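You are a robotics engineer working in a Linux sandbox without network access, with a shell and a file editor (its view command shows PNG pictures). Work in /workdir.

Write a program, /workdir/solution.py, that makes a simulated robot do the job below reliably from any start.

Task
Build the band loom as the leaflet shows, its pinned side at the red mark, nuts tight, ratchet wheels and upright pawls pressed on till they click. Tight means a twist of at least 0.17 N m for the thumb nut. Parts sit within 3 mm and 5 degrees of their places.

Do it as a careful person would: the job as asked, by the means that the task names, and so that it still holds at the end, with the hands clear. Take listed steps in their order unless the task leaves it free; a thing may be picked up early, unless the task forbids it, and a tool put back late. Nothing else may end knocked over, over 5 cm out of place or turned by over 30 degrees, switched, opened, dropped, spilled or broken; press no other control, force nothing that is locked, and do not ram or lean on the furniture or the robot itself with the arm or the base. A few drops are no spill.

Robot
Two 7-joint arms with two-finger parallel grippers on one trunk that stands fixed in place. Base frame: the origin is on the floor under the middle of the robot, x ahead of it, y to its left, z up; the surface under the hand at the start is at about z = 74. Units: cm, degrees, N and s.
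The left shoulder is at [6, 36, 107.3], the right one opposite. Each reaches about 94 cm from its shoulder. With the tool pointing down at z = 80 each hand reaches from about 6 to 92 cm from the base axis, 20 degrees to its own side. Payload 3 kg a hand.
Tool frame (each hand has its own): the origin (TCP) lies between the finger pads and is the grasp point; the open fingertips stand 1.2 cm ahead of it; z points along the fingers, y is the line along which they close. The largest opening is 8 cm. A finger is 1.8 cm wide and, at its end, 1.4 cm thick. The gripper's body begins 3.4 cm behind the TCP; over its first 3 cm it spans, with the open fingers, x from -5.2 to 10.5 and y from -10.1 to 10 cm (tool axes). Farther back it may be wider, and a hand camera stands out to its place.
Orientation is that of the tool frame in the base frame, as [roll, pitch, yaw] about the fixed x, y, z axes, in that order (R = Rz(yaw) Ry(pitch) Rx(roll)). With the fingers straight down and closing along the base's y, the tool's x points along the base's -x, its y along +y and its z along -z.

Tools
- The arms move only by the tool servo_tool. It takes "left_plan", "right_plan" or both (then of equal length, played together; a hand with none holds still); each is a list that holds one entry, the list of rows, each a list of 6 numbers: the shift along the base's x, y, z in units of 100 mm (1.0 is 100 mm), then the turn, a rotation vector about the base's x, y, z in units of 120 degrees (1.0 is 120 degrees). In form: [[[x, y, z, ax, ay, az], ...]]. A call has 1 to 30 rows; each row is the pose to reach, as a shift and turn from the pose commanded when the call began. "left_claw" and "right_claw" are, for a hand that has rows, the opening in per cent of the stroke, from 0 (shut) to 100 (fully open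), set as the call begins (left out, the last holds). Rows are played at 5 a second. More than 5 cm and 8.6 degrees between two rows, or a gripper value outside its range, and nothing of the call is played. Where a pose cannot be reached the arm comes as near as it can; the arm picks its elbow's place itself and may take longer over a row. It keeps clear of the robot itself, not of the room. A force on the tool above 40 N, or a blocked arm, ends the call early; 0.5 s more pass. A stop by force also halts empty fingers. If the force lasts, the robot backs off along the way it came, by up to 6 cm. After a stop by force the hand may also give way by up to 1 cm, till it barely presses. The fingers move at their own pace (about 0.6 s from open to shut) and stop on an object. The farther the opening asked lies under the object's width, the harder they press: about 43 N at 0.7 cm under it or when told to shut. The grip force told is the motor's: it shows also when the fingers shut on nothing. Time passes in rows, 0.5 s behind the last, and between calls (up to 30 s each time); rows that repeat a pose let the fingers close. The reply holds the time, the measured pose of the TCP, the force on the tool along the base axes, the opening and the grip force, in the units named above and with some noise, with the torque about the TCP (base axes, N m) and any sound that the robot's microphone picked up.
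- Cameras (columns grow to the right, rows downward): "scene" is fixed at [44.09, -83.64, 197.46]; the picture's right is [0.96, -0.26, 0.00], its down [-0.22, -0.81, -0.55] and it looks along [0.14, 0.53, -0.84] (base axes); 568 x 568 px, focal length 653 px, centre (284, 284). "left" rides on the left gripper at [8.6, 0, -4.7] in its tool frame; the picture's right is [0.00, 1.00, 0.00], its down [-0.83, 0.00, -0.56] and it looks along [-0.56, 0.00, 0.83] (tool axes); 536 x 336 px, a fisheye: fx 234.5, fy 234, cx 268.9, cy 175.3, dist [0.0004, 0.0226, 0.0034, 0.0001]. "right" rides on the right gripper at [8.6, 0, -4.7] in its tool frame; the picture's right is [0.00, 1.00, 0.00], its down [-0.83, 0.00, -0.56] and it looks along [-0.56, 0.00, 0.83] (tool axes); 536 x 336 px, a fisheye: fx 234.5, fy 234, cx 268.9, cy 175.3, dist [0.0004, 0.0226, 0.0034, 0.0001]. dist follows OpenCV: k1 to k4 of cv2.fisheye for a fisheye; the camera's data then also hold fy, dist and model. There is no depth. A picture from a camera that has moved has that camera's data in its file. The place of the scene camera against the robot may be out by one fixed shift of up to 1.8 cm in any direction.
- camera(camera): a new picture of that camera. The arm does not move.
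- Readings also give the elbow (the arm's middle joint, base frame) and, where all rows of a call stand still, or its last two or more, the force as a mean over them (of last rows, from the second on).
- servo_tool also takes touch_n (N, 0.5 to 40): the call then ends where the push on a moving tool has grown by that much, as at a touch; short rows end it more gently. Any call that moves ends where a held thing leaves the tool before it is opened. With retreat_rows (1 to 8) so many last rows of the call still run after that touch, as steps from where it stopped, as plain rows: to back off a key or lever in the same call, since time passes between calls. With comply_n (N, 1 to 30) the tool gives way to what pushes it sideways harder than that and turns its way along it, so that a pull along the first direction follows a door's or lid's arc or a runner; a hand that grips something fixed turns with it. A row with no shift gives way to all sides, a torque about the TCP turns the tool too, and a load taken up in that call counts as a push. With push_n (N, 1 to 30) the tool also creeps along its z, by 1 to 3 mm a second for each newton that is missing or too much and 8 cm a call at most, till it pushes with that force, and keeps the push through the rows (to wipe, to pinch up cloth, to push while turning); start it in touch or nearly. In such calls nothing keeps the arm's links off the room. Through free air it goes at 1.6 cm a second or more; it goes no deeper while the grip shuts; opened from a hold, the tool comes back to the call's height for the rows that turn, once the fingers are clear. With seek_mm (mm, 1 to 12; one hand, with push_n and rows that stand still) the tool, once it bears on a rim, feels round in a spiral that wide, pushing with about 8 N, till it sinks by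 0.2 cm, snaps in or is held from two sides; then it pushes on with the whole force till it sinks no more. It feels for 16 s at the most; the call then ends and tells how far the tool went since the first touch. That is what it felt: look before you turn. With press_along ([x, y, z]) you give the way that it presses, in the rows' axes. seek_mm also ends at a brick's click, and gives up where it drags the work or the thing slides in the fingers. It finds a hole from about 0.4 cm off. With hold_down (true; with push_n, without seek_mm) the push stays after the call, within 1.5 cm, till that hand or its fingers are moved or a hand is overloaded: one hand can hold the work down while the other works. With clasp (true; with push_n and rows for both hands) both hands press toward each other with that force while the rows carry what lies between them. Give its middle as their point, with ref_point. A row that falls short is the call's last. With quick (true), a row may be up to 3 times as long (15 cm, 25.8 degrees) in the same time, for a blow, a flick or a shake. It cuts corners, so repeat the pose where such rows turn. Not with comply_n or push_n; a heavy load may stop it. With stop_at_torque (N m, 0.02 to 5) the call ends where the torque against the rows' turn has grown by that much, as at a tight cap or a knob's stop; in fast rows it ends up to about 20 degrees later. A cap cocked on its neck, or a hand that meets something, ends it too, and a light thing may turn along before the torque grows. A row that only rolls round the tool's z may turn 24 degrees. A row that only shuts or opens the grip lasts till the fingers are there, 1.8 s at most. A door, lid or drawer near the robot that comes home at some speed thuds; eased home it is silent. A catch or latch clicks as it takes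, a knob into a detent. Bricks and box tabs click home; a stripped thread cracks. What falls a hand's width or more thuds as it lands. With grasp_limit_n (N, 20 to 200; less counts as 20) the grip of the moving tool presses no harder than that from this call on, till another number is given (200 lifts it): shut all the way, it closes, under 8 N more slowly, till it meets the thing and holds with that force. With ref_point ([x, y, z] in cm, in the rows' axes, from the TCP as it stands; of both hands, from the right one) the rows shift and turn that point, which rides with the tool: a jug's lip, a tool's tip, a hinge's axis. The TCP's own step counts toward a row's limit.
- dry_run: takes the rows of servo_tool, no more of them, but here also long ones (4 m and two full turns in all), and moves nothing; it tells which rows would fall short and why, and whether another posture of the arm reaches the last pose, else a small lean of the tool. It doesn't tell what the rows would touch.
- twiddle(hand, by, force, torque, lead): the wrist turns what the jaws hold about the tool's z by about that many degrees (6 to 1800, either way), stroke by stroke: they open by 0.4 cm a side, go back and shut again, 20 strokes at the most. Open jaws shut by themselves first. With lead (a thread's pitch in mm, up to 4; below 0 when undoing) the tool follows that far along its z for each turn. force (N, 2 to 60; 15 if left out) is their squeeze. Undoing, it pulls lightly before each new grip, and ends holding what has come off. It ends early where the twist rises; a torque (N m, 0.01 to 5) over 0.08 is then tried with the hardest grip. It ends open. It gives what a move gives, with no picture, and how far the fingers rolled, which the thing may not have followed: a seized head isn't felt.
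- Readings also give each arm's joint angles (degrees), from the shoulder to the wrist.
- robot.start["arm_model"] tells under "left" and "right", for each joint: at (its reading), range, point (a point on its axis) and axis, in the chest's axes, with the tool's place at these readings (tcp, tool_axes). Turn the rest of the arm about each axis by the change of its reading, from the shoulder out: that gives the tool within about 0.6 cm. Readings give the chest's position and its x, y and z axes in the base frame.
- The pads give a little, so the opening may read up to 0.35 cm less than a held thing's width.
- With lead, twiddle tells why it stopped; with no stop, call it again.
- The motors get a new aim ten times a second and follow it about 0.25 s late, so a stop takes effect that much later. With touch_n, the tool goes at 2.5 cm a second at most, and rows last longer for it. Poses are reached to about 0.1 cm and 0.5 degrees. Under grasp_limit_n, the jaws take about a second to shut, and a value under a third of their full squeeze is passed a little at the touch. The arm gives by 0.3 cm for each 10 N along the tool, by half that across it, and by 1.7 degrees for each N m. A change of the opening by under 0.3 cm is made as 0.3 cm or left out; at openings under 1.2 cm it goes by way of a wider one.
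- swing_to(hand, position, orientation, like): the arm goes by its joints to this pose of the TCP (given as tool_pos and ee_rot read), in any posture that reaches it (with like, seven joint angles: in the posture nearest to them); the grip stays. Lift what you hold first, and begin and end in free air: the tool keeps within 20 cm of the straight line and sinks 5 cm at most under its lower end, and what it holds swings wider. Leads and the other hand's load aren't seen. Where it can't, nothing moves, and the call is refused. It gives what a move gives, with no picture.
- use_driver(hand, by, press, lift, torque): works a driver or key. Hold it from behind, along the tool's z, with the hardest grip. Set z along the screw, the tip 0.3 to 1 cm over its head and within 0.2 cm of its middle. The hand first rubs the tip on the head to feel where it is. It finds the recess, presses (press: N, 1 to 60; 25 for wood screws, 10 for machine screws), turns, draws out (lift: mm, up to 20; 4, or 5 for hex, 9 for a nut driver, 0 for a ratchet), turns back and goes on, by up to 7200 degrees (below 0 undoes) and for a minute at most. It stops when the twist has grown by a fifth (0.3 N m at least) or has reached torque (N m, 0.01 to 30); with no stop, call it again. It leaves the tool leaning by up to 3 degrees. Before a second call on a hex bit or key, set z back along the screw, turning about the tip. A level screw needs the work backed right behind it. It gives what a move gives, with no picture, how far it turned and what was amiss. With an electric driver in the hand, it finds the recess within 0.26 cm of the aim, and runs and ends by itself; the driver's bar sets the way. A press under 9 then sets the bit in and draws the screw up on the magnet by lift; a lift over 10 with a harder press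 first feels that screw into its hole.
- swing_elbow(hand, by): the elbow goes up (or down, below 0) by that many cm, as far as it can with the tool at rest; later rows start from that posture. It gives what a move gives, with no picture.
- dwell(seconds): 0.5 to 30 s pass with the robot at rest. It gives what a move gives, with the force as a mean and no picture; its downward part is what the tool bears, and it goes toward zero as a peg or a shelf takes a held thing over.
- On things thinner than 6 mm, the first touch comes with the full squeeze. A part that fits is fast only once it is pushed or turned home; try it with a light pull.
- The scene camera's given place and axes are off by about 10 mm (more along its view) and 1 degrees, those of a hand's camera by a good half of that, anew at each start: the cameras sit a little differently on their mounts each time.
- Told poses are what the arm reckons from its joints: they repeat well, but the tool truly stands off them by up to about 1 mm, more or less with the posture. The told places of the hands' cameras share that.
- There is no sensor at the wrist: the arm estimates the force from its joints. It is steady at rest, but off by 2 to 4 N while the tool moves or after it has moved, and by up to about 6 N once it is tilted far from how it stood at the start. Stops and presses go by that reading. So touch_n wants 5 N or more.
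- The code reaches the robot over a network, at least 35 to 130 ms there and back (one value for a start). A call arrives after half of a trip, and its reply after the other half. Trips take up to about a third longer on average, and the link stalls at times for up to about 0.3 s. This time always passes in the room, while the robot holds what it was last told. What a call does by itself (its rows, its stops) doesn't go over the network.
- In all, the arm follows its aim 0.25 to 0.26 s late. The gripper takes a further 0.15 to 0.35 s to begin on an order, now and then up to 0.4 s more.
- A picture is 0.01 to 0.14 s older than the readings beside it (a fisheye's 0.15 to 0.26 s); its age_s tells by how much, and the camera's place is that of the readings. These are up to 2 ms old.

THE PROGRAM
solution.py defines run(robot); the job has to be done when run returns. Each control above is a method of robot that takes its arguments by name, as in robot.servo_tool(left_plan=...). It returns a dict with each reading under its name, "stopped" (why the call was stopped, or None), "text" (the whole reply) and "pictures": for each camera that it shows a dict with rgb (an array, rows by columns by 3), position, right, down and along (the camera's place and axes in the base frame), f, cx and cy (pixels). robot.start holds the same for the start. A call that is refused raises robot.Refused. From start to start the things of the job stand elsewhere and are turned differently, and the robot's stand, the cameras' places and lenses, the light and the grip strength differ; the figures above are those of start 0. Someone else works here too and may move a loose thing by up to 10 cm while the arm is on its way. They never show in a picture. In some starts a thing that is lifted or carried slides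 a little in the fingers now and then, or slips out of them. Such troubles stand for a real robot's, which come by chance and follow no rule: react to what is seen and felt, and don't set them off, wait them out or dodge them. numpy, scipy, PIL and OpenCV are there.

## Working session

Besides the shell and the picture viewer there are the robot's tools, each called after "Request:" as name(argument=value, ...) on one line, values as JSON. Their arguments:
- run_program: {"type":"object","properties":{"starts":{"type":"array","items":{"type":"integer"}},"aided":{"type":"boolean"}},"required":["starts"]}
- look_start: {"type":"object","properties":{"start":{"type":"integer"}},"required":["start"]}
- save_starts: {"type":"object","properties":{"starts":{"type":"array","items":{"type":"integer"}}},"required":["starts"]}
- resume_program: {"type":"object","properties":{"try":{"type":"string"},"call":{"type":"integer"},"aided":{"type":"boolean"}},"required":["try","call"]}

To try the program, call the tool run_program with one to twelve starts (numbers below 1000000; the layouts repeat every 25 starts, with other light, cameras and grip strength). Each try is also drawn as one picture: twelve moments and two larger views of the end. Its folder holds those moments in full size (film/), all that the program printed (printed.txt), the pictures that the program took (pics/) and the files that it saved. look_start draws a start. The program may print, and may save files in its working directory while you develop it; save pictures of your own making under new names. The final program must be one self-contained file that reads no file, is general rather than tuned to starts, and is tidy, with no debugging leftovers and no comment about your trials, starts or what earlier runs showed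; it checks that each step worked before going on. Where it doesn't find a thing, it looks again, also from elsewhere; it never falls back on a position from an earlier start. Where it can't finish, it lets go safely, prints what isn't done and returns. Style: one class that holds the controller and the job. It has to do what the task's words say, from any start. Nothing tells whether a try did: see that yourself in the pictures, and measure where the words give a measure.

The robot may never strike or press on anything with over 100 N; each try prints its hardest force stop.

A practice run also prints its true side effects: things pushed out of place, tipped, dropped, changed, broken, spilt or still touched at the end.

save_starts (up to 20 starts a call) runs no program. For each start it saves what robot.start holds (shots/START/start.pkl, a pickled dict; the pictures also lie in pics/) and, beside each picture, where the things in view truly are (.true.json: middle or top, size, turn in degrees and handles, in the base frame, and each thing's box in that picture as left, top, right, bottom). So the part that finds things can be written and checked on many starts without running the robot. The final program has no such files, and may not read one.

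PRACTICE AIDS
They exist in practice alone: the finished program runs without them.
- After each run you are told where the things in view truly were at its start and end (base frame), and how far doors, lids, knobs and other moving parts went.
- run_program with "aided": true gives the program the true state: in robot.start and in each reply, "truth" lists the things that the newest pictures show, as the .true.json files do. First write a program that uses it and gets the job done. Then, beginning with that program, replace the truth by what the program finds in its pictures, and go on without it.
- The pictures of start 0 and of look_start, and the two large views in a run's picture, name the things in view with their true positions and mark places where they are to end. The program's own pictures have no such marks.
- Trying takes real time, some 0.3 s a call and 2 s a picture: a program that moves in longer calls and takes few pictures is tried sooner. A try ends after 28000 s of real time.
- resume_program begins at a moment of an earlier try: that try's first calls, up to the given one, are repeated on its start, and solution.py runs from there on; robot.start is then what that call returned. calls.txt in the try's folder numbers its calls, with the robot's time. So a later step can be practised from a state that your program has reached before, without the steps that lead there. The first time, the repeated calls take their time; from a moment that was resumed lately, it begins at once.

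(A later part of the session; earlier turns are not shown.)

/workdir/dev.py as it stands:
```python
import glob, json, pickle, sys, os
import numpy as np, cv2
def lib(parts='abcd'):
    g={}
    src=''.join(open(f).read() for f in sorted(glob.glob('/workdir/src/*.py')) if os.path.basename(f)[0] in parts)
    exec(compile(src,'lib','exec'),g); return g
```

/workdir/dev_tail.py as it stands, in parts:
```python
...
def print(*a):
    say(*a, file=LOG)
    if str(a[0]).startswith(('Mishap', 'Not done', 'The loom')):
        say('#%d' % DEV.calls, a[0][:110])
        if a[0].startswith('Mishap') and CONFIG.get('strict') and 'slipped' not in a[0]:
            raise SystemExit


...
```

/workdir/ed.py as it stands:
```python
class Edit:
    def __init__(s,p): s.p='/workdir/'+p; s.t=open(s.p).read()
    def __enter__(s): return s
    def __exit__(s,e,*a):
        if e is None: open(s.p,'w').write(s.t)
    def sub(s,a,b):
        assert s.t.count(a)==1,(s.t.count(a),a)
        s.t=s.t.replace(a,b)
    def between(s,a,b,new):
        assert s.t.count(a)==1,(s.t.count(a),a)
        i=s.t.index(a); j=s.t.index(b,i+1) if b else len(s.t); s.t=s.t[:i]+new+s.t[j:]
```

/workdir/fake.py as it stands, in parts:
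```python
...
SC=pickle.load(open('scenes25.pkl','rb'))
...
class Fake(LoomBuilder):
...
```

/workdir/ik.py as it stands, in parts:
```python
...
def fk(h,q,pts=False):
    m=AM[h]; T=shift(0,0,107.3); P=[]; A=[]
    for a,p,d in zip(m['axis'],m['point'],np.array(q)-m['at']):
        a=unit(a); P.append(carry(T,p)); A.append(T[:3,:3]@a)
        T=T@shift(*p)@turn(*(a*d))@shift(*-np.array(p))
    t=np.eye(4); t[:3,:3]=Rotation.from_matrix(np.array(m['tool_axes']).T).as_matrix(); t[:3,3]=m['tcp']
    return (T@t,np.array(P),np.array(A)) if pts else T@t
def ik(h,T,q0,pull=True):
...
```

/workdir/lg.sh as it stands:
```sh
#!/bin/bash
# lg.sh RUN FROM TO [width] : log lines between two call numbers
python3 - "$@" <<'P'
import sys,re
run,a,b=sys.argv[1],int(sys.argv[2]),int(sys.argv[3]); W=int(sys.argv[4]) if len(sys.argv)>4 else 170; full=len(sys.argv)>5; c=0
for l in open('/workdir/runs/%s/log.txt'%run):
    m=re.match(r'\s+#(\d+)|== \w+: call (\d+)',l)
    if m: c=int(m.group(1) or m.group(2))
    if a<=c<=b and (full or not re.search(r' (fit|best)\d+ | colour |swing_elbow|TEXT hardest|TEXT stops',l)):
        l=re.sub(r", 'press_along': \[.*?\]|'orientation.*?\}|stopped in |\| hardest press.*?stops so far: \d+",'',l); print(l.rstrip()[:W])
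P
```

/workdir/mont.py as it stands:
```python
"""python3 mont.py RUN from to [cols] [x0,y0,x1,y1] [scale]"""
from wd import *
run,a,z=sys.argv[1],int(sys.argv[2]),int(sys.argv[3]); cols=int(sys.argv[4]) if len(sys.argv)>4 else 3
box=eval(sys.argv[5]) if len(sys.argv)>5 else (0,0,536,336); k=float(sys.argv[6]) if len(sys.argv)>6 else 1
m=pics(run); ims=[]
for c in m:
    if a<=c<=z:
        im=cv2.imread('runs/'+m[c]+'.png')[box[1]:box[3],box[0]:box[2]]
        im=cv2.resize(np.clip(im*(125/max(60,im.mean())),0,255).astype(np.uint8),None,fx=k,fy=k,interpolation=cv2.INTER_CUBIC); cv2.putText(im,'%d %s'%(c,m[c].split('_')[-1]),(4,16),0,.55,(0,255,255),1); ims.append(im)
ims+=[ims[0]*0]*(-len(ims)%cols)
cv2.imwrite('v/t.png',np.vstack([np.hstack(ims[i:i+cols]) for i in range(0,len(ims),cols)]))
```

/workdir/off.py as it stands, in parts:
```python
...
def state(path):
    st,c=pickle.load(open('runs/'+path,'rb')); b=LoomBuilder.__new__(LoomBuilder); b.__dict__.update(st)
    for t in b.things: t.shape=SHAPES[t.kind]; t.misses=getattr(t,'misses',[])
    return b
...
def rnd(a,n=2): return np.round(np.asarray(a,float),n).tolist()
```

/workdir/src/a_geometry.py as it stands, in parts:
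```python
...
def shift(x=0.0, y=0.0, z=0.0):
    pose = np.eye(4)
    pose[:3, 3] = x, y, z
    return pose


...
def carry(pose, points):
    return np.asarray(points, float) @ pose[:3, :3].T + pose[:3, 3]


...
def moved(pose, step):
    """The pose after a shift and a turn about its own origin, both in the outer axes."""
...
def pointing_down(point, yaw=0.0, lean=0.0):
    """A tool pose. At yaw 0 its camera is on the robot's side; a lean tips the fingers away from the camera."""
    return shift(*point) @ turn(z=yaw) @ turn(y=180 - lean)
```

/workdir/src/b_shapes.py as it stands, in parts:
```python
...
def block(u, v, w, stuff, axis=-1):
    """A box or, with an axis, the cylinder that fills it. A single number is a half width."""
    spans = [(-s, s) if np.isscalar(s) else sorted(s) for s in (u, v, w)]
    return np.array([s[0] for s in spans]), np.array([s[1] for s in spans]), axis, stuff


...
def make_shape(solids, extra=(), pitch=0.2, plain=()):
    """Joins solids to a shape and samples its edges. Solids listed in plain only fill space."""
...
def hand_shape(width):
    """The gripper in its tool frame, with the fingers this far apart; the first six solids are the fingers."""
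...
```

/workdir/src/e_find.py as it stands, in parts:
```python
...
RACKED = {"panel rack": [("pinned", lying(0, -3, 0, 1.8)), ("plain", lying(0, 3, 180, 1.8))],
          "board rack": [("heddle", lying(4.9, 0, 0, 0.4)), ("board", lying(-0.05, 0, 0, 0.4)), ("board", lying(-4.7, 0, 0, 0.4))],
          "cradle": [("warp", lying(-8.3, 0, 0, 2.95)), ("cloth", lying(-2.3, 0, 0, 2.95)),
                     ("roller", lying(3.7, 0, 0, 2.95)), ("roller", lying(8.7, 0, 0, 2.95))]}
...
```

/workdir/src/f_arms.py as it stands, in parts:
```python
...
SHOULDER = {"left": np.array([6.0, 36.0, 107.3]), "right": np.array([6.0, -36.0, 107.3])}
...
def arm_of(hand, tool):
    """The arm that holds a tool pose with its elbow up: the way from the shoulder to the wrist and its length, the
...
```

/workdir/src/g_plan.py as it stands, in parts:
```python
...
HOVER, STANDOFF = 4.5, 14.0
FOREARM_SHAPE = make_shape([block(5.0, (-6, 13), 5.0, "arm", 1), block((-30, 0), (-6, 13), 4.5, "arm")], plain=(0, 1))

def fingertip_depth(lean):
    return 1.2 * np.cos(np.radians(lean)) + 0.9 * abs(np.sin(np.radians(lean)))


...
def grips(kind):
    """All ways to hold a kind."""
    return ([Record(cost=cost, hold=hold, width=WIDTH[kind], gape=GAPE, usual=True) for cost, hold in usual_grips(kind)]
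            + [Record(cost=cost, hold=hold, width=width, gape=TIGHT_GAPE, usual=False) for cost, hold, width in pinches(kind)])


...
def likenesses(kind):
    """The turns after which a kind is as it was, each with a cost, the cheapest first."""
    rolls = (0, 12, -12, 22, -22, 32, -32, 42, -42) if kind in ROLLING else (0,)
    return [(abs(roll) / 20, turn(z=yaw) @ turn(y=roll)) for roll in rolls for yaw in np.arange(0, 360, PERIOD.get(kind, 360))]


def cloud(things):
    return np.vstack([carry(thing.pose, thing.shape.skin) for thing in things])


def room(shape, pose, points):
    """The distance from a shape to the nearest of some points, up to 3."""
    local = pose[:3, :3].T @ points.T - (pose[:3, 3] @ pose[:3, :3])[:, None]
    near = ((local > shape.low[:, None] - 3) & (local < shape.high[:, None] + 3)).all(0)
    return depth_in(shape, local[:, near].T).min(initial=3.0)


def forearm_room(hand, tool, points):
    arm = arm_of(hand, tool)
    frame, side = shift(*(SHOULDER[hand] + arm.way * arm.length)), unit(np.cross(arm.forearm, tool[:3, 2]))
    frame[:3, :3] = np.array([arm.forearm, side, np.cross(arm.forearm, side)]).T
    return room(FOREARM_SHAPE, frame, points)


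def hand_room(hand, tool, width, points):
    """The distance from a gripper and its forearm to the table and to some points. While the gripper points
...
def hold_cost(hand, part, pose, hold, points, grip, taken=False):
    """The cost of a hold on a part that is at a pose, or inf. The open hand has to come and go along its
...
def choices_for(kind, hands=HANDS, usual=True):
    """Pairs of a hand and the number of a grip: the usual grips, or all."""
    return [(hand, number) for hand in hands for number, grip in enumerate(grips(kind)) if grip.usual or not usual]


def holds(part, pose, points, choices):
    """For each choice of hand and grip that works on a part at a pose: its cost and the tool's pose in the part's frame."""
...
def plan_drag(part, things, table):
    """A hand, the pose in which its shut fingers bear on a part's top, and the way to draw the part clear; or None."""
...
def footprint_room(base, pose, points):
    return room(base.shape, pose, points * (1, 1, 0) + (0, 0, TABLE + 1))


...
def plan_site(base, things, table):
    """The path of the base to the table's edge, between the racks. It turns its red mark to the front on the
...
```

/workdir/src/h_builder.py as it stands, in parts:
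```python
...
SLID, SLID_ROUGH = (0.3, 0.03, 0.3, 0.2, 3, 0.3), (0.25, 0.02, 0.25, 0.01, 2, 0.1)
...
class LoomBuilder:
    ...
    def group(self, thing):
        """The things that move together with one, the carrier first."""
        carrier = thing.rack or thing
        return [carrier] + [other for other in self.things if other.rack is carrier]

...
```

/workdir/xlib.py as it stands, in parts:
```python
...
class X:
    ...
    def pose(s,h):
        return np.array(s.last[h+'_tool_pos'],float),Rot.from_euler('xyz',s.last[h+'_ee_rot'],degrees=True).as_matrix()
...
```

```bash
cd /workdir && ./lg.sh 042_start305 195 330 180 | grep -v "lined up\|swing_to" | head -50
```

```text
   #196 held board [-0.1, 0.03, 0.03, 0.0, -0.18, -0.04] share 0.89
   pick board right at [78.0, -6.0, 78.9] z[0.0, 0.0, -1.0] w0.8 cost 0.8 -> [59.9, 4.9, 76.0]
   #211 closed True w0.74 grip 29 off [-0.02, 0.04, 0.01] q[15, 66, 12, 56, -13, 58, -62]
   #213 servo_tool {} stop=row 12 (right hand): the held thing left the tool; the comm r p[68.5, -0.44, 93.36] F[-0.8, -0.6, 1.4] w0.00
   #213 TEXT heard: thud | row 12 (right hand): the held thing left the tool; the commanded pose is now the measured one
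   LOST board at [68.5, -0.5, 88.4] from [78.1, -6.5, 73.9]
Mishap: the board slipped from the fingers.
== rec213: call 213 t=419 cpu=54
   FIND PART board [73.3, -3.5, 74.0] rpy [0.0, 0.0, -47.9]
   #238 fallen board share 0.79 from [71.5, -0.67, 79.26] rpy [-179.5, 0.3, -36.6] to [71.54, -0.53, 73.91] rpy [0.0, 0.0, 144.2]
   FIND AGAIN base
   found base moved [-0.0, 0.0, -0.1, 0.0, -0.0, -0.0]
== 03: call 242 t=471 cpu=58
   step set in board
   pick board left at [74.0, 2.9, 78.5] z[-0.32, -0.44, -0.84] w0.8 cost 3.4 -> [78.0, -6.0, 74.0]
   #253 closed True w0.73 grip 30 off [-0.03, -0.01, -0.09] q[11, 71, 16, 48, 16, 71, -115]
   #256 servo_tool {} stop=row 4 (left hand): the held thing left the tool; the comman l p[75.34, 1.26, 84.46] F[-1.6, -0.3, -1.3] w0.00
   LOST board at [73.6, -2.4, 79.8] from [71.6, -0.6, 73.9]
Mishap: the board slipped from the fingers.
== rec256: call 256 t=497 cpu=60
   FIND PART board [72.63, -1.52, 74.0] rpy [0.0, 0.0, -24.6]
   #282 fallen board share 0.85 from [74.16, 1.83, 74.26] rpy [-3.8, -85.8, 138.3] to [77.51, -1.89, 74.37] rpy [44.6, -90.0, -91.5]
   FIND AGAIN base
   found base moved [-0.0, 0.0, -0.0, -0.0, -0.0, 0.0]
== 03: call 286 t=552 cpu=65
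   step set in board
   pick board left at [78.4, 2.3, 75.6] z[0.18, 0.17, -0.97] w5.0 cost 5.2 -> [61.5, 1.1, 93.5]
   #297 closed True w4.90 grip 29 off [0.01, 0.04, -0.03] q[19, 74, 15, 48, -33, 57, -95]
   TAKE OVER board [61.5, 1.08, 93.5] rpy [-26.5, -41.8, 74.7]
   #302 held board [0.34, 0.06, 0.34, -0.05, -3.78, -0.01] SLID share 0.85
Mishap: the board has slid in the fingers.
== rec302: call 302 t=586 cpu=71
Mishap: there is no place to leave the board.
== rec302: call 302 t=586 cpu=72
Mishap: there is no place to leave the board.
== rec302: call 302 t=586 cpu=73
Mishap: there is no place to leave the board.
Mishap: there is no place to leave the board.
Mishap: there is no place to leave the board.
Not done: set in board, set in heddle, set in roller, set in roller, set in warp, set in cloth, set in rail, set in rail, set in nut, run down nut, set in nut, run down nut, set in
== end: call 302 t=586 cpu=75
```

```bash
cd /workdir && ./lg.sh 042_start301 835 856 260 full | head -20; python3 mont.py 042_start301 836 936 3; cat ik.py | head -40
```

```text
== 26: call 835 t=1707 cpu=117
   step press on wheel
   pick wheel right at [91.6, -15.0, 76.6] z[0.57, 0.14, -0.81] w2.4 cost 7.4 -> [78.0, 0.0, 74.0]
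   #838 swing_elbow {'hand': 'right', 'by': 20} stop=- r p[89.07, -15.59, 85.16] F[-1.3, -1.8, 1.5] w3.48
   #841 best88 of 3 (wheel) share 0.82 n143 step [-0.08, 0.0, -0.05, 0.0, -0.01, 0.01]
   #841 colour wheel 0.91 n220
   #843 servo_tool {} stop=row 2 (right hand): the arm was blocked (forearm on somethi r p[89.6, -15.35, 81.38] F[-0.5, -1.3, 0.8] w4.97
   #844 servo_tool {} stop=row 3 (right hand): the arm was blocked (forearm on somethi r p[89.91, -15.32, 81.31] F[-0.9, -1.6, 1.3] w4.97
   #845 servo_tool {} stop=row 3 (right hand): the arm was blocked (forearm on somethi r p[90.28, -15.39, 80.84] F[-0.6, -0.4, 1.9] w4.97
   #846 servo_tool {} stop=row 3 (right hand): the arm was blocked (forearm on somethi r p[90.42, -15.37, 80.24] F[-1.2, -0.3, 1.6] w4.97
   #846 lined up in 4: miss [-0.65, -0.05, -1.31, -0.37, 0.83, 0.05] aim [0.65, 0.05, 1.31]
   #850 closed False w4.99 grip 0 off [-2.54, -0.72, 3.53] q[4, 68, 12, 63, -27, 13, -164]
   FIND PART wheel [91.77, -14.91, 73.96] rpy [0.0, -0.0, 3.0]
   #855 swing_elbow {'hand': 'right', 'by': 20} stop=- r p[81.38, -12.04, 97.9] F[-1.4, -1.1, 0.8] w4.99
   #855 TEXT hardest press of base, trunk or arm so far: 41 N | stops so far: 4
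   #856 swing_elbow {'hand': 'right', 'by': 20} stop=- r p[81.38, -12.05, 97.89] F[-1.1, -1.1, 0.7] w4.99
   #856 TEXT hardest press of base, trunk or arm so far: 41 N | stops so far: 4
import dev,pickle
globals().update(dev.lib('ab'))
from scipy.optimize import least_squares
st=pickle.load(open('shots/0/start.pkl','rb')); AM=st['arm_model']
def fk(h,q,pts=False):
    m=AM[h]; T=shift(0,0,107.3); P=[]; A=[]
    for a,p,d in zip(m['axis'],m['point'],np.array(q)-m['at']):
        a=unit(a); P.append(carry(T,p)); A.append(T[:3,:3]@a)
        T=T@shift(*p)@turn(*(a*d))@shift(*-np.array(p))
    t=np.eye(4); t[:3,:3]=Rotation.from_matrix(np.array(m['tool_axes']).T).as_matrix(); t[:3,3]=m['tcp']
    return (T@t,np.array(P),np.array(A)) if pts else T@t
def ik(h,T,q0,pull=True):
    lo,hi=np.array(AM[h]['range']).T; q=np.array(q0,float)
    for i in range(150):
        F,P,A=fk(h,q,True); e=gap(F,T); e[3:]*=.5
        J=np.vstack([np.radians(np.cross(A,F[:3,3]-P)).T,.5*A.T])
        Ji=J.T@np.linalg.inv(J@J.T+.002*np.eye(6))
        x=(q-(lo+hi)/2)/((hi-lo)/2); g=-x**5*8*(i<120)
        d=Ji@e+(np.eye(7)-Ji@J)@g; d*=min(1,10/abs(d).max()); q=np.clip(q+d,lo,hi)
    F,P,A=fk(h,q,True)
    return q,np.linalg.norm(gap(F,T)),np.minimum(q-lo,hi-q).min(),P
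if __name__=='__main__':
    rng=np.random.default_rng(0)
    for h,ys,z in (('right',(-26,-5,16),83.7),('left',(-23,-5,13),80.7)):
      for y in ys:
        for name,yaw,lean in (('up',180,-70),('up',180,-90),('down',0,50),('down',0,70)):
            T=pointing_down((54,y,z),yaw,lean); out=[]
            for k in range(8):
                q0=np.array(AM[h]['at'])+rng.normal(size=7)*(10,10,20,10,100,20,80)
                q,e,m,P=ik(h,T,q0)
                if e<.2 and not any(abs(q-o[1]).max()<30 for o in out): out.append((m,q,P))
            out.sort(key=lambda o:-o[0])
            print(h,y,name,lean,' | '.join('m%.0f q%s elb%s wr%s'%(m,q.round().astype(int).tolist(),P[3].round().astype(int).tolist(),P[4].round().astype(int).tolist()) for m,q,P in out[:2]))
```

View /workdir/v/t.png

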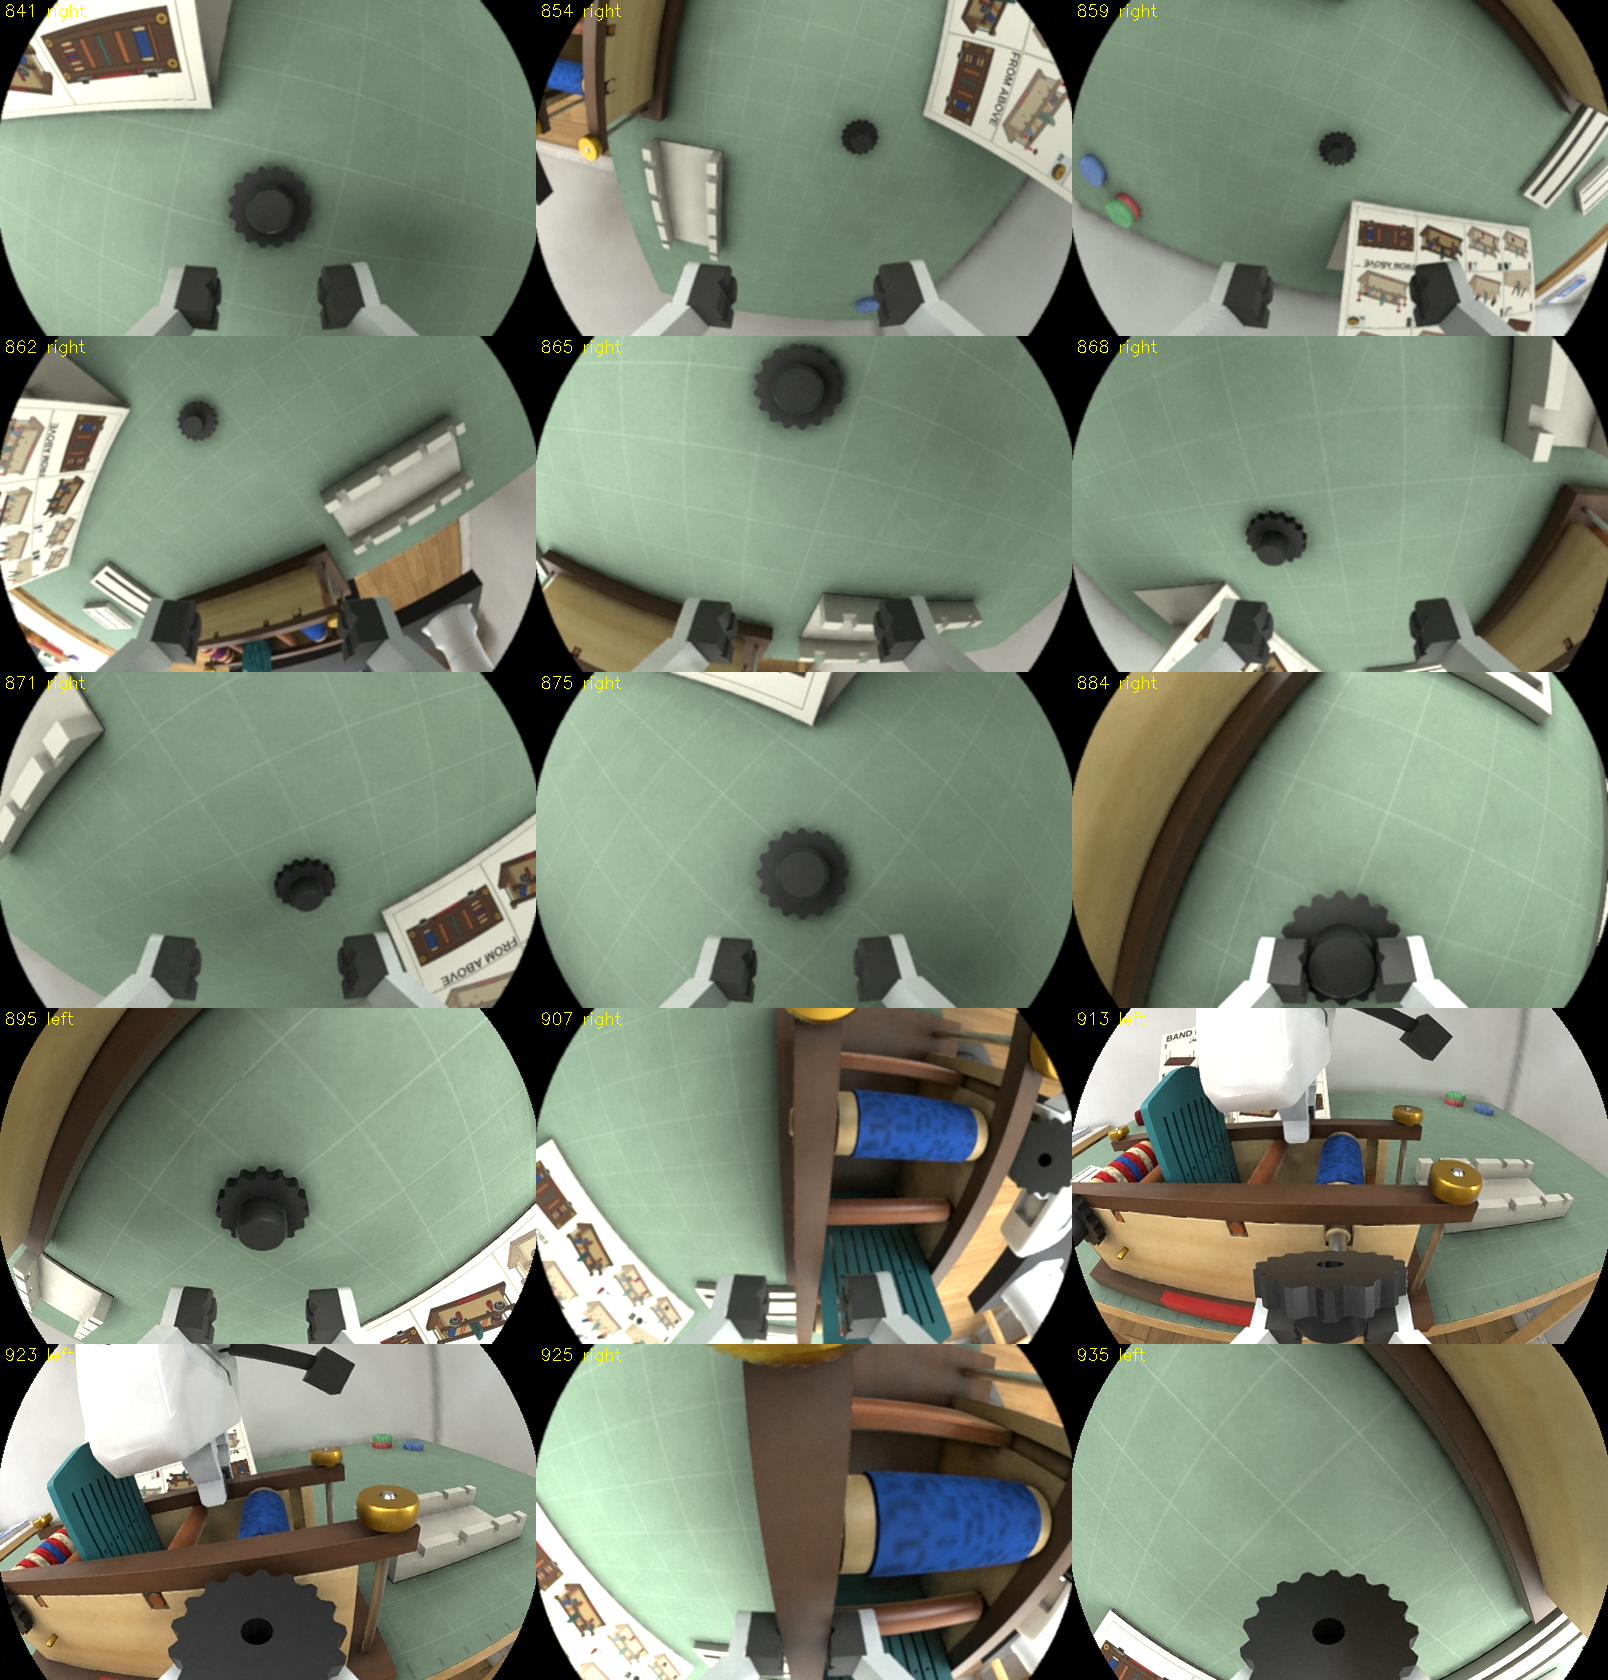

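```bash
cd /workdir && python3 - <<'E'
import ik
from off import *
b=state('042_start301/ck_25.pkl')
T,P,A=ik.fk('right',[4,68,12,63,-27,13,-164],True)
print(rnd(T[:3,3],1),[rnd(p,1) for p in P[3:]],rnd(A[4]))
print('base',rnd(b.base.pose[:3,3],1))
pts=cloud(b.group(b.base))
arm=arm_of('right',T); print('model wrist',rnd(SHOULDER['right']+arm.way*arm.length,1),rnd(arm.forearm),arm.length,arm.bend,arm.spin,'room',forearm_room('right',T,pts))
w=P[5]; d=pts-w; s=d@A[4]; r=np.linalg.norm(d-s[:,None]*A[4],axis=1); k=(s<0)&(s>-35); i=np.where(k,r,99).argmin(); print(rnd(pts[i],1),s[i],r[i],'along joint6 axis',d[i]@A[5],rnd(A[5]))
G=moved(T,np.array([2.54,.72,-3.53])); print('room at goal',forearm_room('right',G,pts))
E
grep -n "hardest press\|was blocked" runs/0[34]*/log.txt | awk -F: '{print $1}' | sort | uniq -c
```

```text
[90.0, -16.5, 82.1] [[38.1, -32.0, 111.7], [71.7, -23.3, 93.3], [71.7, -23.3, 93.3], [84.1, -17.9, 90.0]] [0.73, 0.24, -0.64]
base [59.8, -0.6, 74.1]
model wrist [70.9, -20.9, 93.1] [0.77, 0.18, -0.62] 68.1197229779162 23.211199661928386 180.8879879580545 room 2.5646271436127694
[63.8, -16.9, 87.0] -0.25746618922464626 12.03638313576874 along joint6 axis 10.193067972643167 [-0.43, 0.89, -0.17]
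room at goal 1.4341457809234441
     34 runs/032_start40/log.txt
     13 runs/037_start26/log.txt
     51 runs/040_start223/log.txt
     19 runs/042_start301/log.txt
```

```bash
cd /workdir && for r in 032_start40 037_start26 040_start223; do echo $r; grep -n -m1 -B7 "hardest press\|was blocked" runs/$r/log.txt | cut -c1-210| grep -v "colour\|lined"; done; python3 - <<'E'
from wd import *
for s in (300,301,303,305,307,309,311,314,316,318,320,322):
    b=state('042_start%d/ck_00.pkl'%s); print(s,rnd(b.base.pose[:2,3],0),[(t.kind[0],rnd(t.pose[:2,3],0)) for t in b.things if t.kind in ('wheel','pawl')])
E
```

```text
032_start40
126-   #246 best45 of 1 (heddle) share 0.17 n35 step [0.88, -0.08, 0.01, -0.0, 0.01, -4.34]
127-   FIND PART heddle [72.0, 0.0, 74.0] rpy [-0.0, 0.0, -0.0]
128-   #264 fallen heddle share 0.96 from [73.06, -0.23, 74.37] rpy [96.4, -87.3, 83.6] to [73.15, -0.09, 74.43] rpy [65.8, -89.9, 114.2]
130-   pick heddle right at [83.5, -0.1, 75.8] z[0.67, -0.0, -0.74] w7.7 cost 6.5 -> [60.0, -11.0, 90.4]
131-   #270 best46 of 1 (heddle) share 0.89 n271 step [-0.04, 0.06, -0.04, -0.01, 0.03, -0.13]
133:   #272 servo_tool {'touch_n': 9} stop=stopped in row 3 (right hand): the arm was blocked (forearm on somethi r p[81.06, 0.04, 78.55] F[1.3, 0.2, -2.5] w8.00
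037_start26
35-   #878 swing_elbow {'hand': 'left', 'by': 20} stop=- l p[64.22, 5.09, 95.97] F[-1.3, -0.6, 0.2] w3.84
36-   #881 swing_to {'hand': 'right', 'position': [72.0, -30.0, 105.0], 'orientation': [180, 0, 180], 'like': [3, 21, 2, 93, -1, 66, 6]} stop=- r p[71.98, -29.97, 105.05] F[0.3, -0.9, -1.6] w3.48
37-== 26: call 882 t=1814 cpu=16
38-   step press on wheel
39-   pick wheel right at [90.9, -15.1, 76.7] z[0.57, 0.15, -0.81] w2.4 cost 4.5 -> [75.0, -3.0, 74.0]
40-   #886 best12 of 3 (wheel) share 0.91 n104 step [0.03, -0.07, -0.03, 0.01, 0.0, -0.24]
42:   #888 servo_tool {'touch_n': 9} stop=stopped in row 3 (right hand): the arm was blocked (forearm on somethi r p[89.54, -15.37, 81.15] F[-1.5, -0.7, -0.2] w4.98
040_start223
218-   #405 fit52 base share 0.90 n684 step [0.02, -0.03, -0.01, -0.01, -0.01, -0.02]
219-   #405 fit53 cloth share 0.77 n138 step [0.01, 0.05, -0.13, 0.3, 0.01, -0.54]
220-   #405 sits cloth True
221-== 09: call 405 t=930 cpu=276
222-   step set in rail
223-   pick rail left at [75.0, 69.0, 75.5] z[0.0, -0.0, -1.0] w1.5 cost 0.9 -> [69.4, 4.0, 84.5]
224-   #407 swing_elbow {'hand': 'left', 'by': 20} stop=- l p[47.98, 46.98, 104.98] F[0.9, 1.8, -1.7] w4.73
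225:   #407 TEXT hardest press of base, trunk or arm so far: 34 N
300 [60.0, -10.0] [('w', [87.0, -22.0]), ('p', [56.0, 24.0]), ('w', [88.0, -45.0]), ('p', [66.0, 32.0])]
301 [60.0, -1.0] [('w', [92.0, -15.0]), ('p', [59.0, 41.0]), ('w', [93.0, -36.0]), ('p', [56.0, 51.0])]
303 [65.0, -15.0] [('w', [92.0, -34.0]), ('p', [62.0, 38.0]), ('w', [89.0, -53.0]), ('p', [62.0, 17.0])]
305 [60.0, -7.0] [('w', [87.0, -32.0]), ('p', [72.0, 37.0]), ('w', [80.0, -31.0]), ('p', [67.0, 33.0])]
307 [60.0, -11.0] [('w', [91.0, -47.0]), ('p', [60.0, 32.0]), ('w', [80.0, -36.0]), ('p', [62.0, 44.0])]
309 [65.0, 4.0] [('w', [88.0, -37.0]), ('p', [65.0, 43.0]), ('w', [89.0, -20.0]), ('p', [65.0, 51.0])]
311 [60.0, -4.0] [('w', [90.0, -20.0]), ('p', [63.0, 47.0]), ('w', [92.0, -38.0]), ('p', [62.0, 35.0])]
314 [60.0, -3.0] [('w', [88.0, -36.0]), ('p', [59.0, 33.0]), ('w', [89.0, -26.0]), ('p', [56.0, 27.0])]
316 [60.0, -6.0] [('w', [86.0, -36.0]), ('p', [59.0, 31.0]), ('w', [78.0, -52.0]), ('p', [66.0, 37.0])]
318 [60.0, 4.0] [('w', [87.0, -21.0]), ('p', [56.0, 47.0]), ('w', [80.0, -16.0]), ('p', [75.0, 45.0])]
320 [60.0, 4.0] [('w', [93.0, -31.0]), ('p', [60.0, 41.0]), ('w', [86.0, -9.0]), ('p', [60.0, 57.0])]
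322 [60.0, -15.0] [('w', [84.0, -51.0]), ('p', [67.0, 21.0]), ('w', [84.0, -43.0]), ('p', [66.0, 32.0])]
```

```bash
cd /workdir && python3 - <<'E'
from off import *
b=state('042_start301/ck_25.pkl')
w=[t for t in b.things if t.kind=='wheel' and t.pose[1,3]>-20][0]
pts=cloud([t for t in b.things if t is not w]); out=[]
for hand,n in choices_for('wheel'):
    g=grips('wheel')[n]
    for c,l in likenesses('wheel'):
        cost=hold_cost(hand,w,w.pose,l@g.hold,pts,g)
        if cost<np.inf:
            T=w.pose@l@g.hold; a=arm_of(hand,T)
            out.append((round(cost+g.cost/2,1),hand,rnd(T[:3,2]),round(forearm_room(hand,T,pts),1),round(a.length,1),round(a.bend),round(a.spin)))
out.sort()
for o in out[:22]: print(o)
E
```

```text
(np.float64(7.6), 'right', [0.53, 0.13, -0.84], np.float64(1.0), np.float64(71.5), 37, 181)
(np.float64(9.5), 'right', [0.53, 0.13, -0.84], np.float64(1.0), np.float64(71.2), 35, 181)
```

```bash
cd /workdir && cat fake.py | head -70
```

```text
"""Offline check of the planning: a builder whose arms follow at once and whose eyes agree."""
import dev,pickle,sys,time,traceback,re
G=dev.lib('abcdefgh'); globals().update(G)
SC=pickle.load(open('scenes25.pkl','rb'))
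G['fit']=lambda *a,**k:[Record(share=1)]
class Refused(Exception): pass
class Fake(LoomBuilder):
    Refused=Refused
    def __init__(self,sc):
        self.robot=self; self.aim={'left':pointing_down((72,44,105),-180,-18),'right':pointing_down((72,-18,105),180,-18)}
        self.load=dict.fromkeys(HANDS); self.w=dict.fromkeys(HANDS,8.0); self.txt=''; self.target=0.6; self.clicked=False
        self.things=[]; rack=None; self.reply()
        for k,p in sc['things']:
            t=new_thing(k,p.copy(),rack if k in('pinned','plain','heddle','board','warp','cloth','roller') else None); self.things.append(t)
            if k in RACKED: rack=t
        self.base,self.table=self.things[0],Record(outline=sc['hull'],clutter=sc['clutter'])
    def reply(self,stopped=None):
        self.note({'stopped':stopped,'text':'heard: snap','left_joint angles':[0]*7,'right_joint angles':[0]*7}); return self.readings
    def tool(self,h): return self.aim[h]
    def width(self,h): return self.w[h]
    def survey(self): pass
    def raise_elbow(self,h,s=0): pass
    def look(self,h): return None
    def refit(self,v,t): self.target=WIDTH.get(t.kind,0.6); return True
    def close_on(self,part,take): self.target=take.width; return super().close_on(part,take)
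    def refit_load(self,h,v): pass
    def sits(self,*a): return True
    def refit_loom(self,*a): pass
    def find_part(self,part): part.lost=False; part.astray=True; part.rack=None
    def twiddle(self,**k): return self.reply('torque asked')
    def swing(self,h,goal,posture): self.aim[h]=goal; self.reply()
    def play(self,paths,rest=0,**o):
        for h,path in paths.items():
            last=self.aim[h]
            for p in path:
                g=gap(last,p); roll=np.linalg.norm(np.cross(g[3:],p[:3,2]))<0.5
                if np.linalg.norm(g[:3])>5 or np.linalg.norm(g[3:])>(24 if roll else 8.6): self.txt+=' BIGSTEP'
                if p[2,2]<-.5 and arm_of(h,p).length>STRETCH+.6: self.txt+=' FAR'
                if not points_ahead(p) and not points_ahead(last) and abs(arm_of(h,p).spin-arm_of(h,last).spin)>90: self.txt+=' WRAP'
                if len(paths)==1:
                    r=room(hand_shape(round(self.w[h],1)),p,self.hand_points(OTHER[h]))
                    if r<0.1: self.txt+=' HANDS'
                last=p
            self.aim[h]=path[-1]
            if h+'_claw' in o: self.w[h]=o[h+'_claw']/12.5 or self.target
        self.reply(); return True
    def pick(self,part,plan):
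        z=(part.pose@plan.take.hold)[:3,2]
        self.txt+=' %s:%s%.0f'%(part.kind[:3],plan.take.hand[0].upper(),np.degrees(np.arccos(min(1,-z[2]))))
        return super().pick(part,plan)
    def take_over(self,part,plan): self.txt+='=PASS'; super().take_over(part,plan)
    def drag(self,part):
        plan=plan_drag(part,self.things,self.table); self.txt+=' DRAG'; super().drag(part); part.pose=moved(part.pose,plan[2])
    def set_down(self,h,g): self.txt+='>(%.0f,%.0f)'%tuple(g[:2,3]); super().set_down(h,g)
    def slide_base(self,path):
        super().slide_base(path); self.txt+=' slide(%.0f,%.0f,%.0f)'%(*self.base.pose[:2,3],heading(self.base.pose))
def tidy(t): return re.sub(r'( (FAR|HANDS|WRAP|BIGSTEP))\1+',r'\1+',t)
if __name__=='__main__':
  for s in [int(a) for a in sys.argv[1:]] or sorted(SC):
    b=Fake(SC[s]); t0=time.time()
    try:
        b.prepare_site()
        for st in STEPS: b.assemble(*st)
    except Exception as e:
        b.txt+=' FAIL '+repr(e)
        if not isinstance(e,RuntimeError): traceback.print_exc(limit=-3)
    print(s,'%.0fs'%(time.time()-t0),tidy(b.txt),flush=True)
```

```bash
cd /workdir && cat > sw.py <<'E'
from fake import *
for s in sorted(SC):
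    b=Fake(SC[s]); path=plan_site(b.base,b.things,b.table); site=path[-1]
    racks=cloud([t for t in b.things if t.kind in RACKED]); out=[]
    for w in [t for t in b.things if t.kind=='wheel']:
        pts=cloud([t for t in b.things if t.kind in RACKED]); H=holds(w,w.pose,pts,choices_for('wheel'))
        if not H: out.append('none'); continue
        h=min(H.values(),key=lambda h:h.cost); T=w.pose@h.hold
        r=[forearm_room(h.hand,T,carry(moved(site,np.array([0,d,4.0])),b.base.shape.skin)) for d in (0,3,6,9,12)]
        if r[0]<3: out.append((rnd(w.pose[:2,3],0),rnd(r,1)))
    if out: print(s,rnd(b.base.pose[:2,3],0),rnd(site[:2,3],0),out,'rack room',rnd([footprint_room(b.base,moved(site,np.array([0,d,0.])),racks) for d in (0,3,6,9,12)],1))
E
python3 sw.py
```

```text
Traceback (most recent call last):
  File "/workdir/sw.py", line 10, in <module>
    if r[0]<3: out.append((rnd(w.pose[:2,3],0),rnd(r,1)))
                           ^^^
NameError: name 'rnd' is not defined
```

```bash
cd /workdir && sed -i '1a rnd=lambda a,n=2: np.round(np.asarray(a,float),n).tolist()' sw.py && python3 sw.py
```

```text
0 [73.0, -10.0] [60.0, -10.0] [([87.0, -22.0], [2.3, 2.4, 2.4, 2.4, 2.4])] rack room [2.5, -0.2, -0.8, -0.8, -0.8]
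1 [75.0, -1.0] [60.0, -2.0] [([92.0, -15.0], [-4.0, -4.4, -2.7, 0.2, 2.6])] rack room [3.0, 0.3, -0.8, -0.8, -0.8]
2 [73.0, -9.0] [60.0, -13.0] [([88.0, -35.0], [2.7, 2.8, 2.8, 3.0, 3.0])] rack room [3.0, 3.0, 1.4, -0.8, -0.8]
3 [76.0, -16.0] [65.0, -15.0] [([92.0, -34.0], [-3.8, -3.9, -3.0, -0.0, 3.0])] rack room [2.9, -0.1, -0.5, -0.5, -0.7]
4 [72.0, -10.0] [60.0, -11.0] [([87.0, -24.0], [2.1, 1.8, 1.4, 1.1, 0.9])] rack room [2.6, 0.9, -0.8, -0.8, -0.8]
8 [76.0, -6.0] [60.0, -5.0] [([92.0, -28.0], [-2.4, 0.5, 3.0, 3.0, 3.0])] rack room [3.0, 0.0, -0.8, -0.8, -0.8]
9 [77.0, 4.0] [65.0, 5.0] [([88.0, -20.0], [-0.5, 2.3, 3.0, 3.0, 3.0])] rack room [2.8, -0.2, -0.8, -0.8, -0.8]
10 [80.0, -10.0] [65.0, -9.0] [([87.0, -35.0], [0.4, 1.0, 3.0, 3.0, 3.0])] rack room [2.8, -0.2, -0.8, -0.8, -0.8]
11 [73.0, -6.0] [60.0, -4.0] [([90.0, -20.0], [-1.4, -1.9, -1.6, 1.3, 3.0])] rack room [3.0, 0.0, -0.8, -0.8, -0.8]
14 [73.0, -6.0] [60.0, -3.0] [([89.0, -27.0], [-1.4, 1.4, 3.0, 3.0, 3.0])] rack room [2.3, -0.3, -0.3, -0.3, -0.3]
15 [74.0, -10.0] [60.0, -10.0] [([95.0, -41.0], [1.9, 3.0, 3.0, 3.0, 3.0])] rack room [2.8, -0.2, -0.8, -0.8, -0.8]
18 [83.0, 6.0] [60.0, 4.0] [([87.0, -22.0], [2.7, 3.0, 3.0, 3.0, 3.0]), ([80.0, -16.0], [2.7, 2.2, 2.5, 3.0, 3.0])] rack room [2.5, 1.6, -0.8, -0.8, -0.8]
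19 [79.0, -9.0] [60.0, -10.0] [([91.0, -32.0], [-0.5, -0.8, 0.7, 3.0, 3.0])] rack room [3.0, 1.0, -0.8, -0.8, -0.8]
20 [72.0, 4.0] [60.0, 4.0] [([86.0, -9.0], [-1.0, -1.3, -1.7, -0.2, 2.7])] rack room [2.8, 1.7, -0.8, -0.8, -0.8]
21 [75.0, -5.0] [60.0, -5.0] [([87.0, -31.0], [2.7, 3.0, 3.0, 3.0, 3.0]), ([87.0, -24.0], [0.5, -0.4, 0.5, 3.0, 3.0])] rack room [2.0, -0.8, -0.8, -0.8, -0.8]
23 [80.0, 6.0] [65.0, 4.0] [([85.0, -20.0], [-0.9, 1.5, 3.0, 3.0, 3.0])] rack room [2.4, 2.4, -0.5, -0.8, -0.8]
```

```bash
cd /workdir && python3 - <<'E'
from off import *
b=state('042_start301/ck_25.pkl')
w=[t for t in b.things if t.kind=='wheel' and t.pose[1,3]>-20][0]
pts=cloud([t for t in b.things if t is not w])
for short in (0.6,):
  for lean in (30,33,36,40,44):
    row=[]
    for az in (3,9,14,20,25,31,36,47,58):
        T=pointing_down((w.pose[0,3]-short*np.cos(np.radians(az)),w.pose[1,3]-short*np.sin(np.radians(az)),74+1.05+fingertip_depth(lean)),az+180,-lean)
        a=arm_of('right',T); row.append('%.1f/%.1f/%d'%(a.length,forearm_room('right',T,pts),a.bend))
    print(lean,rnd(T[:3,2]),*row)
E
```

```text
30 [0.26, 0.42, -0.87] 72.1/0.2/47 71.9/1.0/46 71.9/1.6/45 72.0/2.2/46 72.1/2.8/47 72.3/3.0/48 72.5/3.0/50 73.2/3.0/54 74.3/3.0/59
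33 [0.29, 0.46, -0.84] 71.7/-0.8/38 71.5/-0.0/36 71.5/1.0/36 71.6/1.8/37 71.7/2.5/39 71.9/3.0/42 72.1/3.0/46 72.8/3.0/51 73.9/3.0/57
36 [0.31, 0.5, -0.81] 71.4/-1.8/33 71.2/-0.9/31 71.1/0.0/30 71.2/1.1/31 71.4/1.9/33 71.6/2.8/36 71.8/3.0/40 72.5/3.0/49 73.6/3.0/56
40 [0.34, 0.55, -0.77] 71.2/-3.3/27 70.9/-2.4/24 70.8/-1.3/23 71.0/0.0/25 71.2/1.0/27 71.5/2.1/31 71.7/3.0/35 72.1/3.0/46 73.3/3.0/53
44 [0.37, 0.59, -0.72] 71.2/-4.4/23 70.7/-4.2/18 70.6/-3.0/17 70.8/-1.2/19 71.2/0.2/23 71.7/1.5/29 71.8/2.4/33 72.1/3.0/43 73.0/3.0/51
```

```bash
cd /workdir && cp -r src old/src_0103g && python3 - <<'E'
from ed import *
with Edit('src/g_plan.py') as e:
    e.sub('''FOREARM_SHAPE = make_shape([block(5.0, (-6, 13), 5.0, "arm", 1), block((-30, 0), (-6, 13), 4.5, "arm")], plain=(0, 1))''',
'''# The wrist and the forearm, with a margin since the arm picks its elbow's place itself.
FOREARM_SHAPE = make_shape([block(6.5, (-7, 14), 6.5, "arm", 1), block((-30, 0), (-7, 14), 6.0, "arm")], plain=(0, 1))''')
E
python3 - <<'E'
from off import *
import time
b=state('042_start301/ck_25.pkl')
w=[t for t in b.things if t.kind=='wheel' and t.pose[1,3]>-20][0]
pts=cloud([t for t in b.things if t is not w]); out=[]
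for hand,n in choices_for('wheel',usual=False):
    g=grips('wheel')[n]
    for c,l in likenesses('wheel'):
        cost=hold_cost(hand,w,w.pose,l@g.hold,pts,g)
        if cost<np.inf:
            T=w.pose@l@g.hold; a=arm_of(hand,T)
            out.append((round(cost+g.cost/2,1),hand,rnd(T[:3,3]),rnd(T[:3,2]),round(forearm_room(hand,T,pts),1),round(a.length,1),round(a.bend),round(a.spin)))
out.sort()
for o in out[:22]: print(o)
p=plan_drag(w,b.things,b.table); print(p and (p[0],rnd(p[1][:3,3]),rnd(p[1][:3,2]),p[2],forearm_room(p[0],p[1],pts)))
E
```

```text
None
```

```bash
cd /workdir && cp old/src_0103g/g_plan.py src/ && python3 - <<'E'
import ik
from off import *
b=state('042_start301/ck_25.pkl')
w=[t for t in b.things if t.kind=='wheel' and t.pose[1,3]>-20][0]
pts=cloud([t for t in b.things if t is not w])
for short,lean,az in ((.6,33,14),(.9,33,25),(.9,36,25),(.9,36,31),(.9,40,31),(.9,36,36),(1.1,33,31)):
    T=pointing_down((w.pose[0,3]-short*np.cos(np.radians(az)),w.pose[1,3]-short*np.sin(np.radians(az)),74+1.05+fingertip_depth(lean)),az+180,-lean)
    a=arm_of('right',T)
    print(short,lean,az,'len %.2f spin %d'%(a.length,a.spin),'own %.2f'%room(hand_shape(3.5),T,cloud([w])),'fore',[rnd(forearm_room('right',T@shift(z=-k),pts),1) for k in (0,1,2.5,4.5)], 'hand',rnd(hand_room('right',T,3.5,pts),1))
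print(ik.AM['right']['range'])
E
```

```text
0.6 33 14 len 71.49 spin 180 own 0.25 fore [1.0, 1.3, 1.7, 2.3] hand 1.0
0.9 33 25 len 71.40 spin 204 own 0.26 fore [2.5, 3.0, 3.0, 3.0] hand 1.0
0.9 36 25 len 71.12 spin 209 own 0.26 fore [1.9, 2.5, 2.7, 3.0] hand 1.0
0.9 36 31 len 71.38 spin 221 own 0.25 fore [2.9, 3.0, 3.0, 3.0] hand 1.0
0.9 40 31 len 71.31 spin -126 own 0.26 fore [2.1, 2.8, 2.9, 3.0] hand 1.0
0.9 36 36 len 71.62 spin -130 own 0.25 fore [3.0, 3.0, 3.0, 3.0] hand 1.0
1.1 33 31 len 71.47 spin 216 own 0.26 fore [3.0, 3.0, 3.0, 3.0] hand 1.0
[[-164.0, 164.0], [-99.0, 99.0], [-164.0, 164.0], [6.0, 174.0], [-164.0, 164.0], [-33.0, 179.0], [-209.0, 119.0]]
```

```bash
cd /workdir && ./lg.sh 042_start301 983 1000 200 full | grep -v hardest; sed -n 990,999p runs/042_start301/calls.txt | tr '\n' ';'; python3 mont.py 042_start301 984 1000 2 0,0,536,336 1.5; python3 - <<'E'
import re,glob,collections,numpy as np
D=collections.defaultdict(list)
for f in sorted(glob.glob('runs/04[02]_start*/log.txt')):
    for l in open(f):
        m=re.match(r'\s+#(\d+) held (\w+) (\[.*\])( SLID)? share ([\d.]+)',l)
        if m:
            D[m.group(2)].append(float(m.group(5)))
            if m.group(4) and max(map(abs,eval(m.group(3))[:3]))>.3: print(f[5:17],l.strip())
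for k,v in D.items(): print(k,len(v),np.sort(v)[:6],np.median(v))
E
```

```text
   #987 held wheel [-0.05, -0.02, -0.11, -0.07, -0.03, 0.14] share 0.89
   #991 fit97 (wheel) share 0.71 n126 step [0.23, 0.29, -0.15, 0.26, 0.42, -0.03]
   #994 lined up in 2: miss [-0.02, -0.01, 0.01, 0.2, 0.29, -0.34] aim [-0.37, 0.13, 0.06]
   #998 closed False w5.04 grip 0 off [0.36, -4.56, 0.3] q[6, 21, 6, 119, 94, 76, 37]
Mishap: the wheel could not be taken over.
== rec999: call 999 t=2072 cpu=178
Mishap: there is no place to leave the wheel.
== rec1000: call 1000 t=2078 cpu=178
Mishap: there is no place to leave the wheel.
== rec1000: call 1000 t=2078 cpu=178
Mishap: there is no place to leave the wheel.
== rec1000: call 1000 t=2078 cpu=179
Mishap: there is no place to leave the wheel.
Mishap: there is no place to leave the wheel.
Mishap: there is no place to leave the wheel.
Not done: press on wheel, press on pawl, press on pawl.
== end: call 1000 t=2078 cpu=179
990 2060.3 s dwell;991 2060.4 s camera;992 2061.7 s servo_tool;993 2063.3 s servo_tool;994 2064.9 s servo_tool;995 2067.0 s servo_tool;996 2068.7 s servo_tool;997 2070.2 s servo_tool;998 2071.2 s servo_tool;999 2072.5 s servo_tool;040_start202 #271 held heddle [0.28, -0.01, -0.49, 0.04, -2.19, -0.29] SLID share 0.94
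040_start209 #235 held heddle [0.02, -0.0, -0.44, 0.11, -6.69, -0.06] SLID share 0.97
040_start210 #237 held heddle [-0.05, 0.0, -0.31, 0.11, -3.62, 0.2] SLID share 0.95
040_start213 #233 held heddle [-0.02, -0.01, -0.34, 0.18, -5.23, -0.2] SLID share 0.97
040_start214 #190 held board [-0.01, -0.01, 0.93, -0.01, -0.96, 0.06] SLID share 0.96
040_start215 #279 held heddle [0.06, -0.0, -0.43, -0.28, -8.43, 0.26] SLID share 0.99
042_start300 #249 held heddle [0.04, 0.0, -0.37, 0.24, -5.24, -0.03] SLID share 0.99
042_start301 #913 held wheel [0.53, -0.03, -0.26, 0.59, -6.83, -9.92] SLID share 0.36
042_start301 #923 held wheel [-0.41, -0.09, 2.44, -1.89, -5.36, 11.47] SLID share 0.58
042_start301 #935 held wheel [-1.37, -0.11, -0.13, -2.79, -6.16, 10.08] SLID share 0.24
042_start305 #302 held board [0.34, 0.06, 0.34, -0.05, -3.78, -0.01] SLID share 0.85
042_start309 #965 held wheel [0.24, -0.02, 0.42, 0.8, 2.47, 3.57] SLID share 0.76
042_start311 #264 held board [-0.09, -0.01, -0.87, 0.02, 22.68, 0.01] SLID share 0.78
042_start314 #275 held warp [-0.09, -0.01, 0.48, -0.01, -0.23, -0.02] SLID share 0.68
042_start316 #203 held board [0.04, 0.11, 0.47, -0.06, 1.6, 0.13] SLID share 0.92
042_start316 #951 held wheel [0.32, 0.06, -0.09, 0.23, -5.57, 0.94] SLID share 0.68
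042_start322 #383 held rail [-0.73, 0.02, 0.07, -0.0, 4.63, -0.06] SLID share 0.89
rail 144 [0.82 0.82 0.82 0.82 0.83 0.83] 0.94
nut 107 [0.78 0.86 0.87 0.87 0.88 0.88] 0.96
pinned 23 [0.87 0.9  0.94 0.94 0.94 0.94] 0.96
plain 23 [0.88 0.91 0.91 0.92 0.92 0.93] 0.95
board 100 [0.75 0.75 0.76 0.77 0.78 0.8 ] 0.92
heddle 35 [0.82 0.85 0.86 0.88 0.89 0.9 ] 0.95
roller 50 [0.73 0.75 0.77 0.79 0.8  0.8 ] 0.88
warp 24 [0.58 0.63 0.64 0.65 0.65 0.65] 0.68
cloth 22 [0.56 0.58 0.58 0.61 0.62 0.63] 0.66
wheel 67 [0.24 0.36 0.58 0.61 0.62 0.62] 0.74
pawl 47 [0.8  0.85 0.86 0.87 0.88 0.88] 0.93
```

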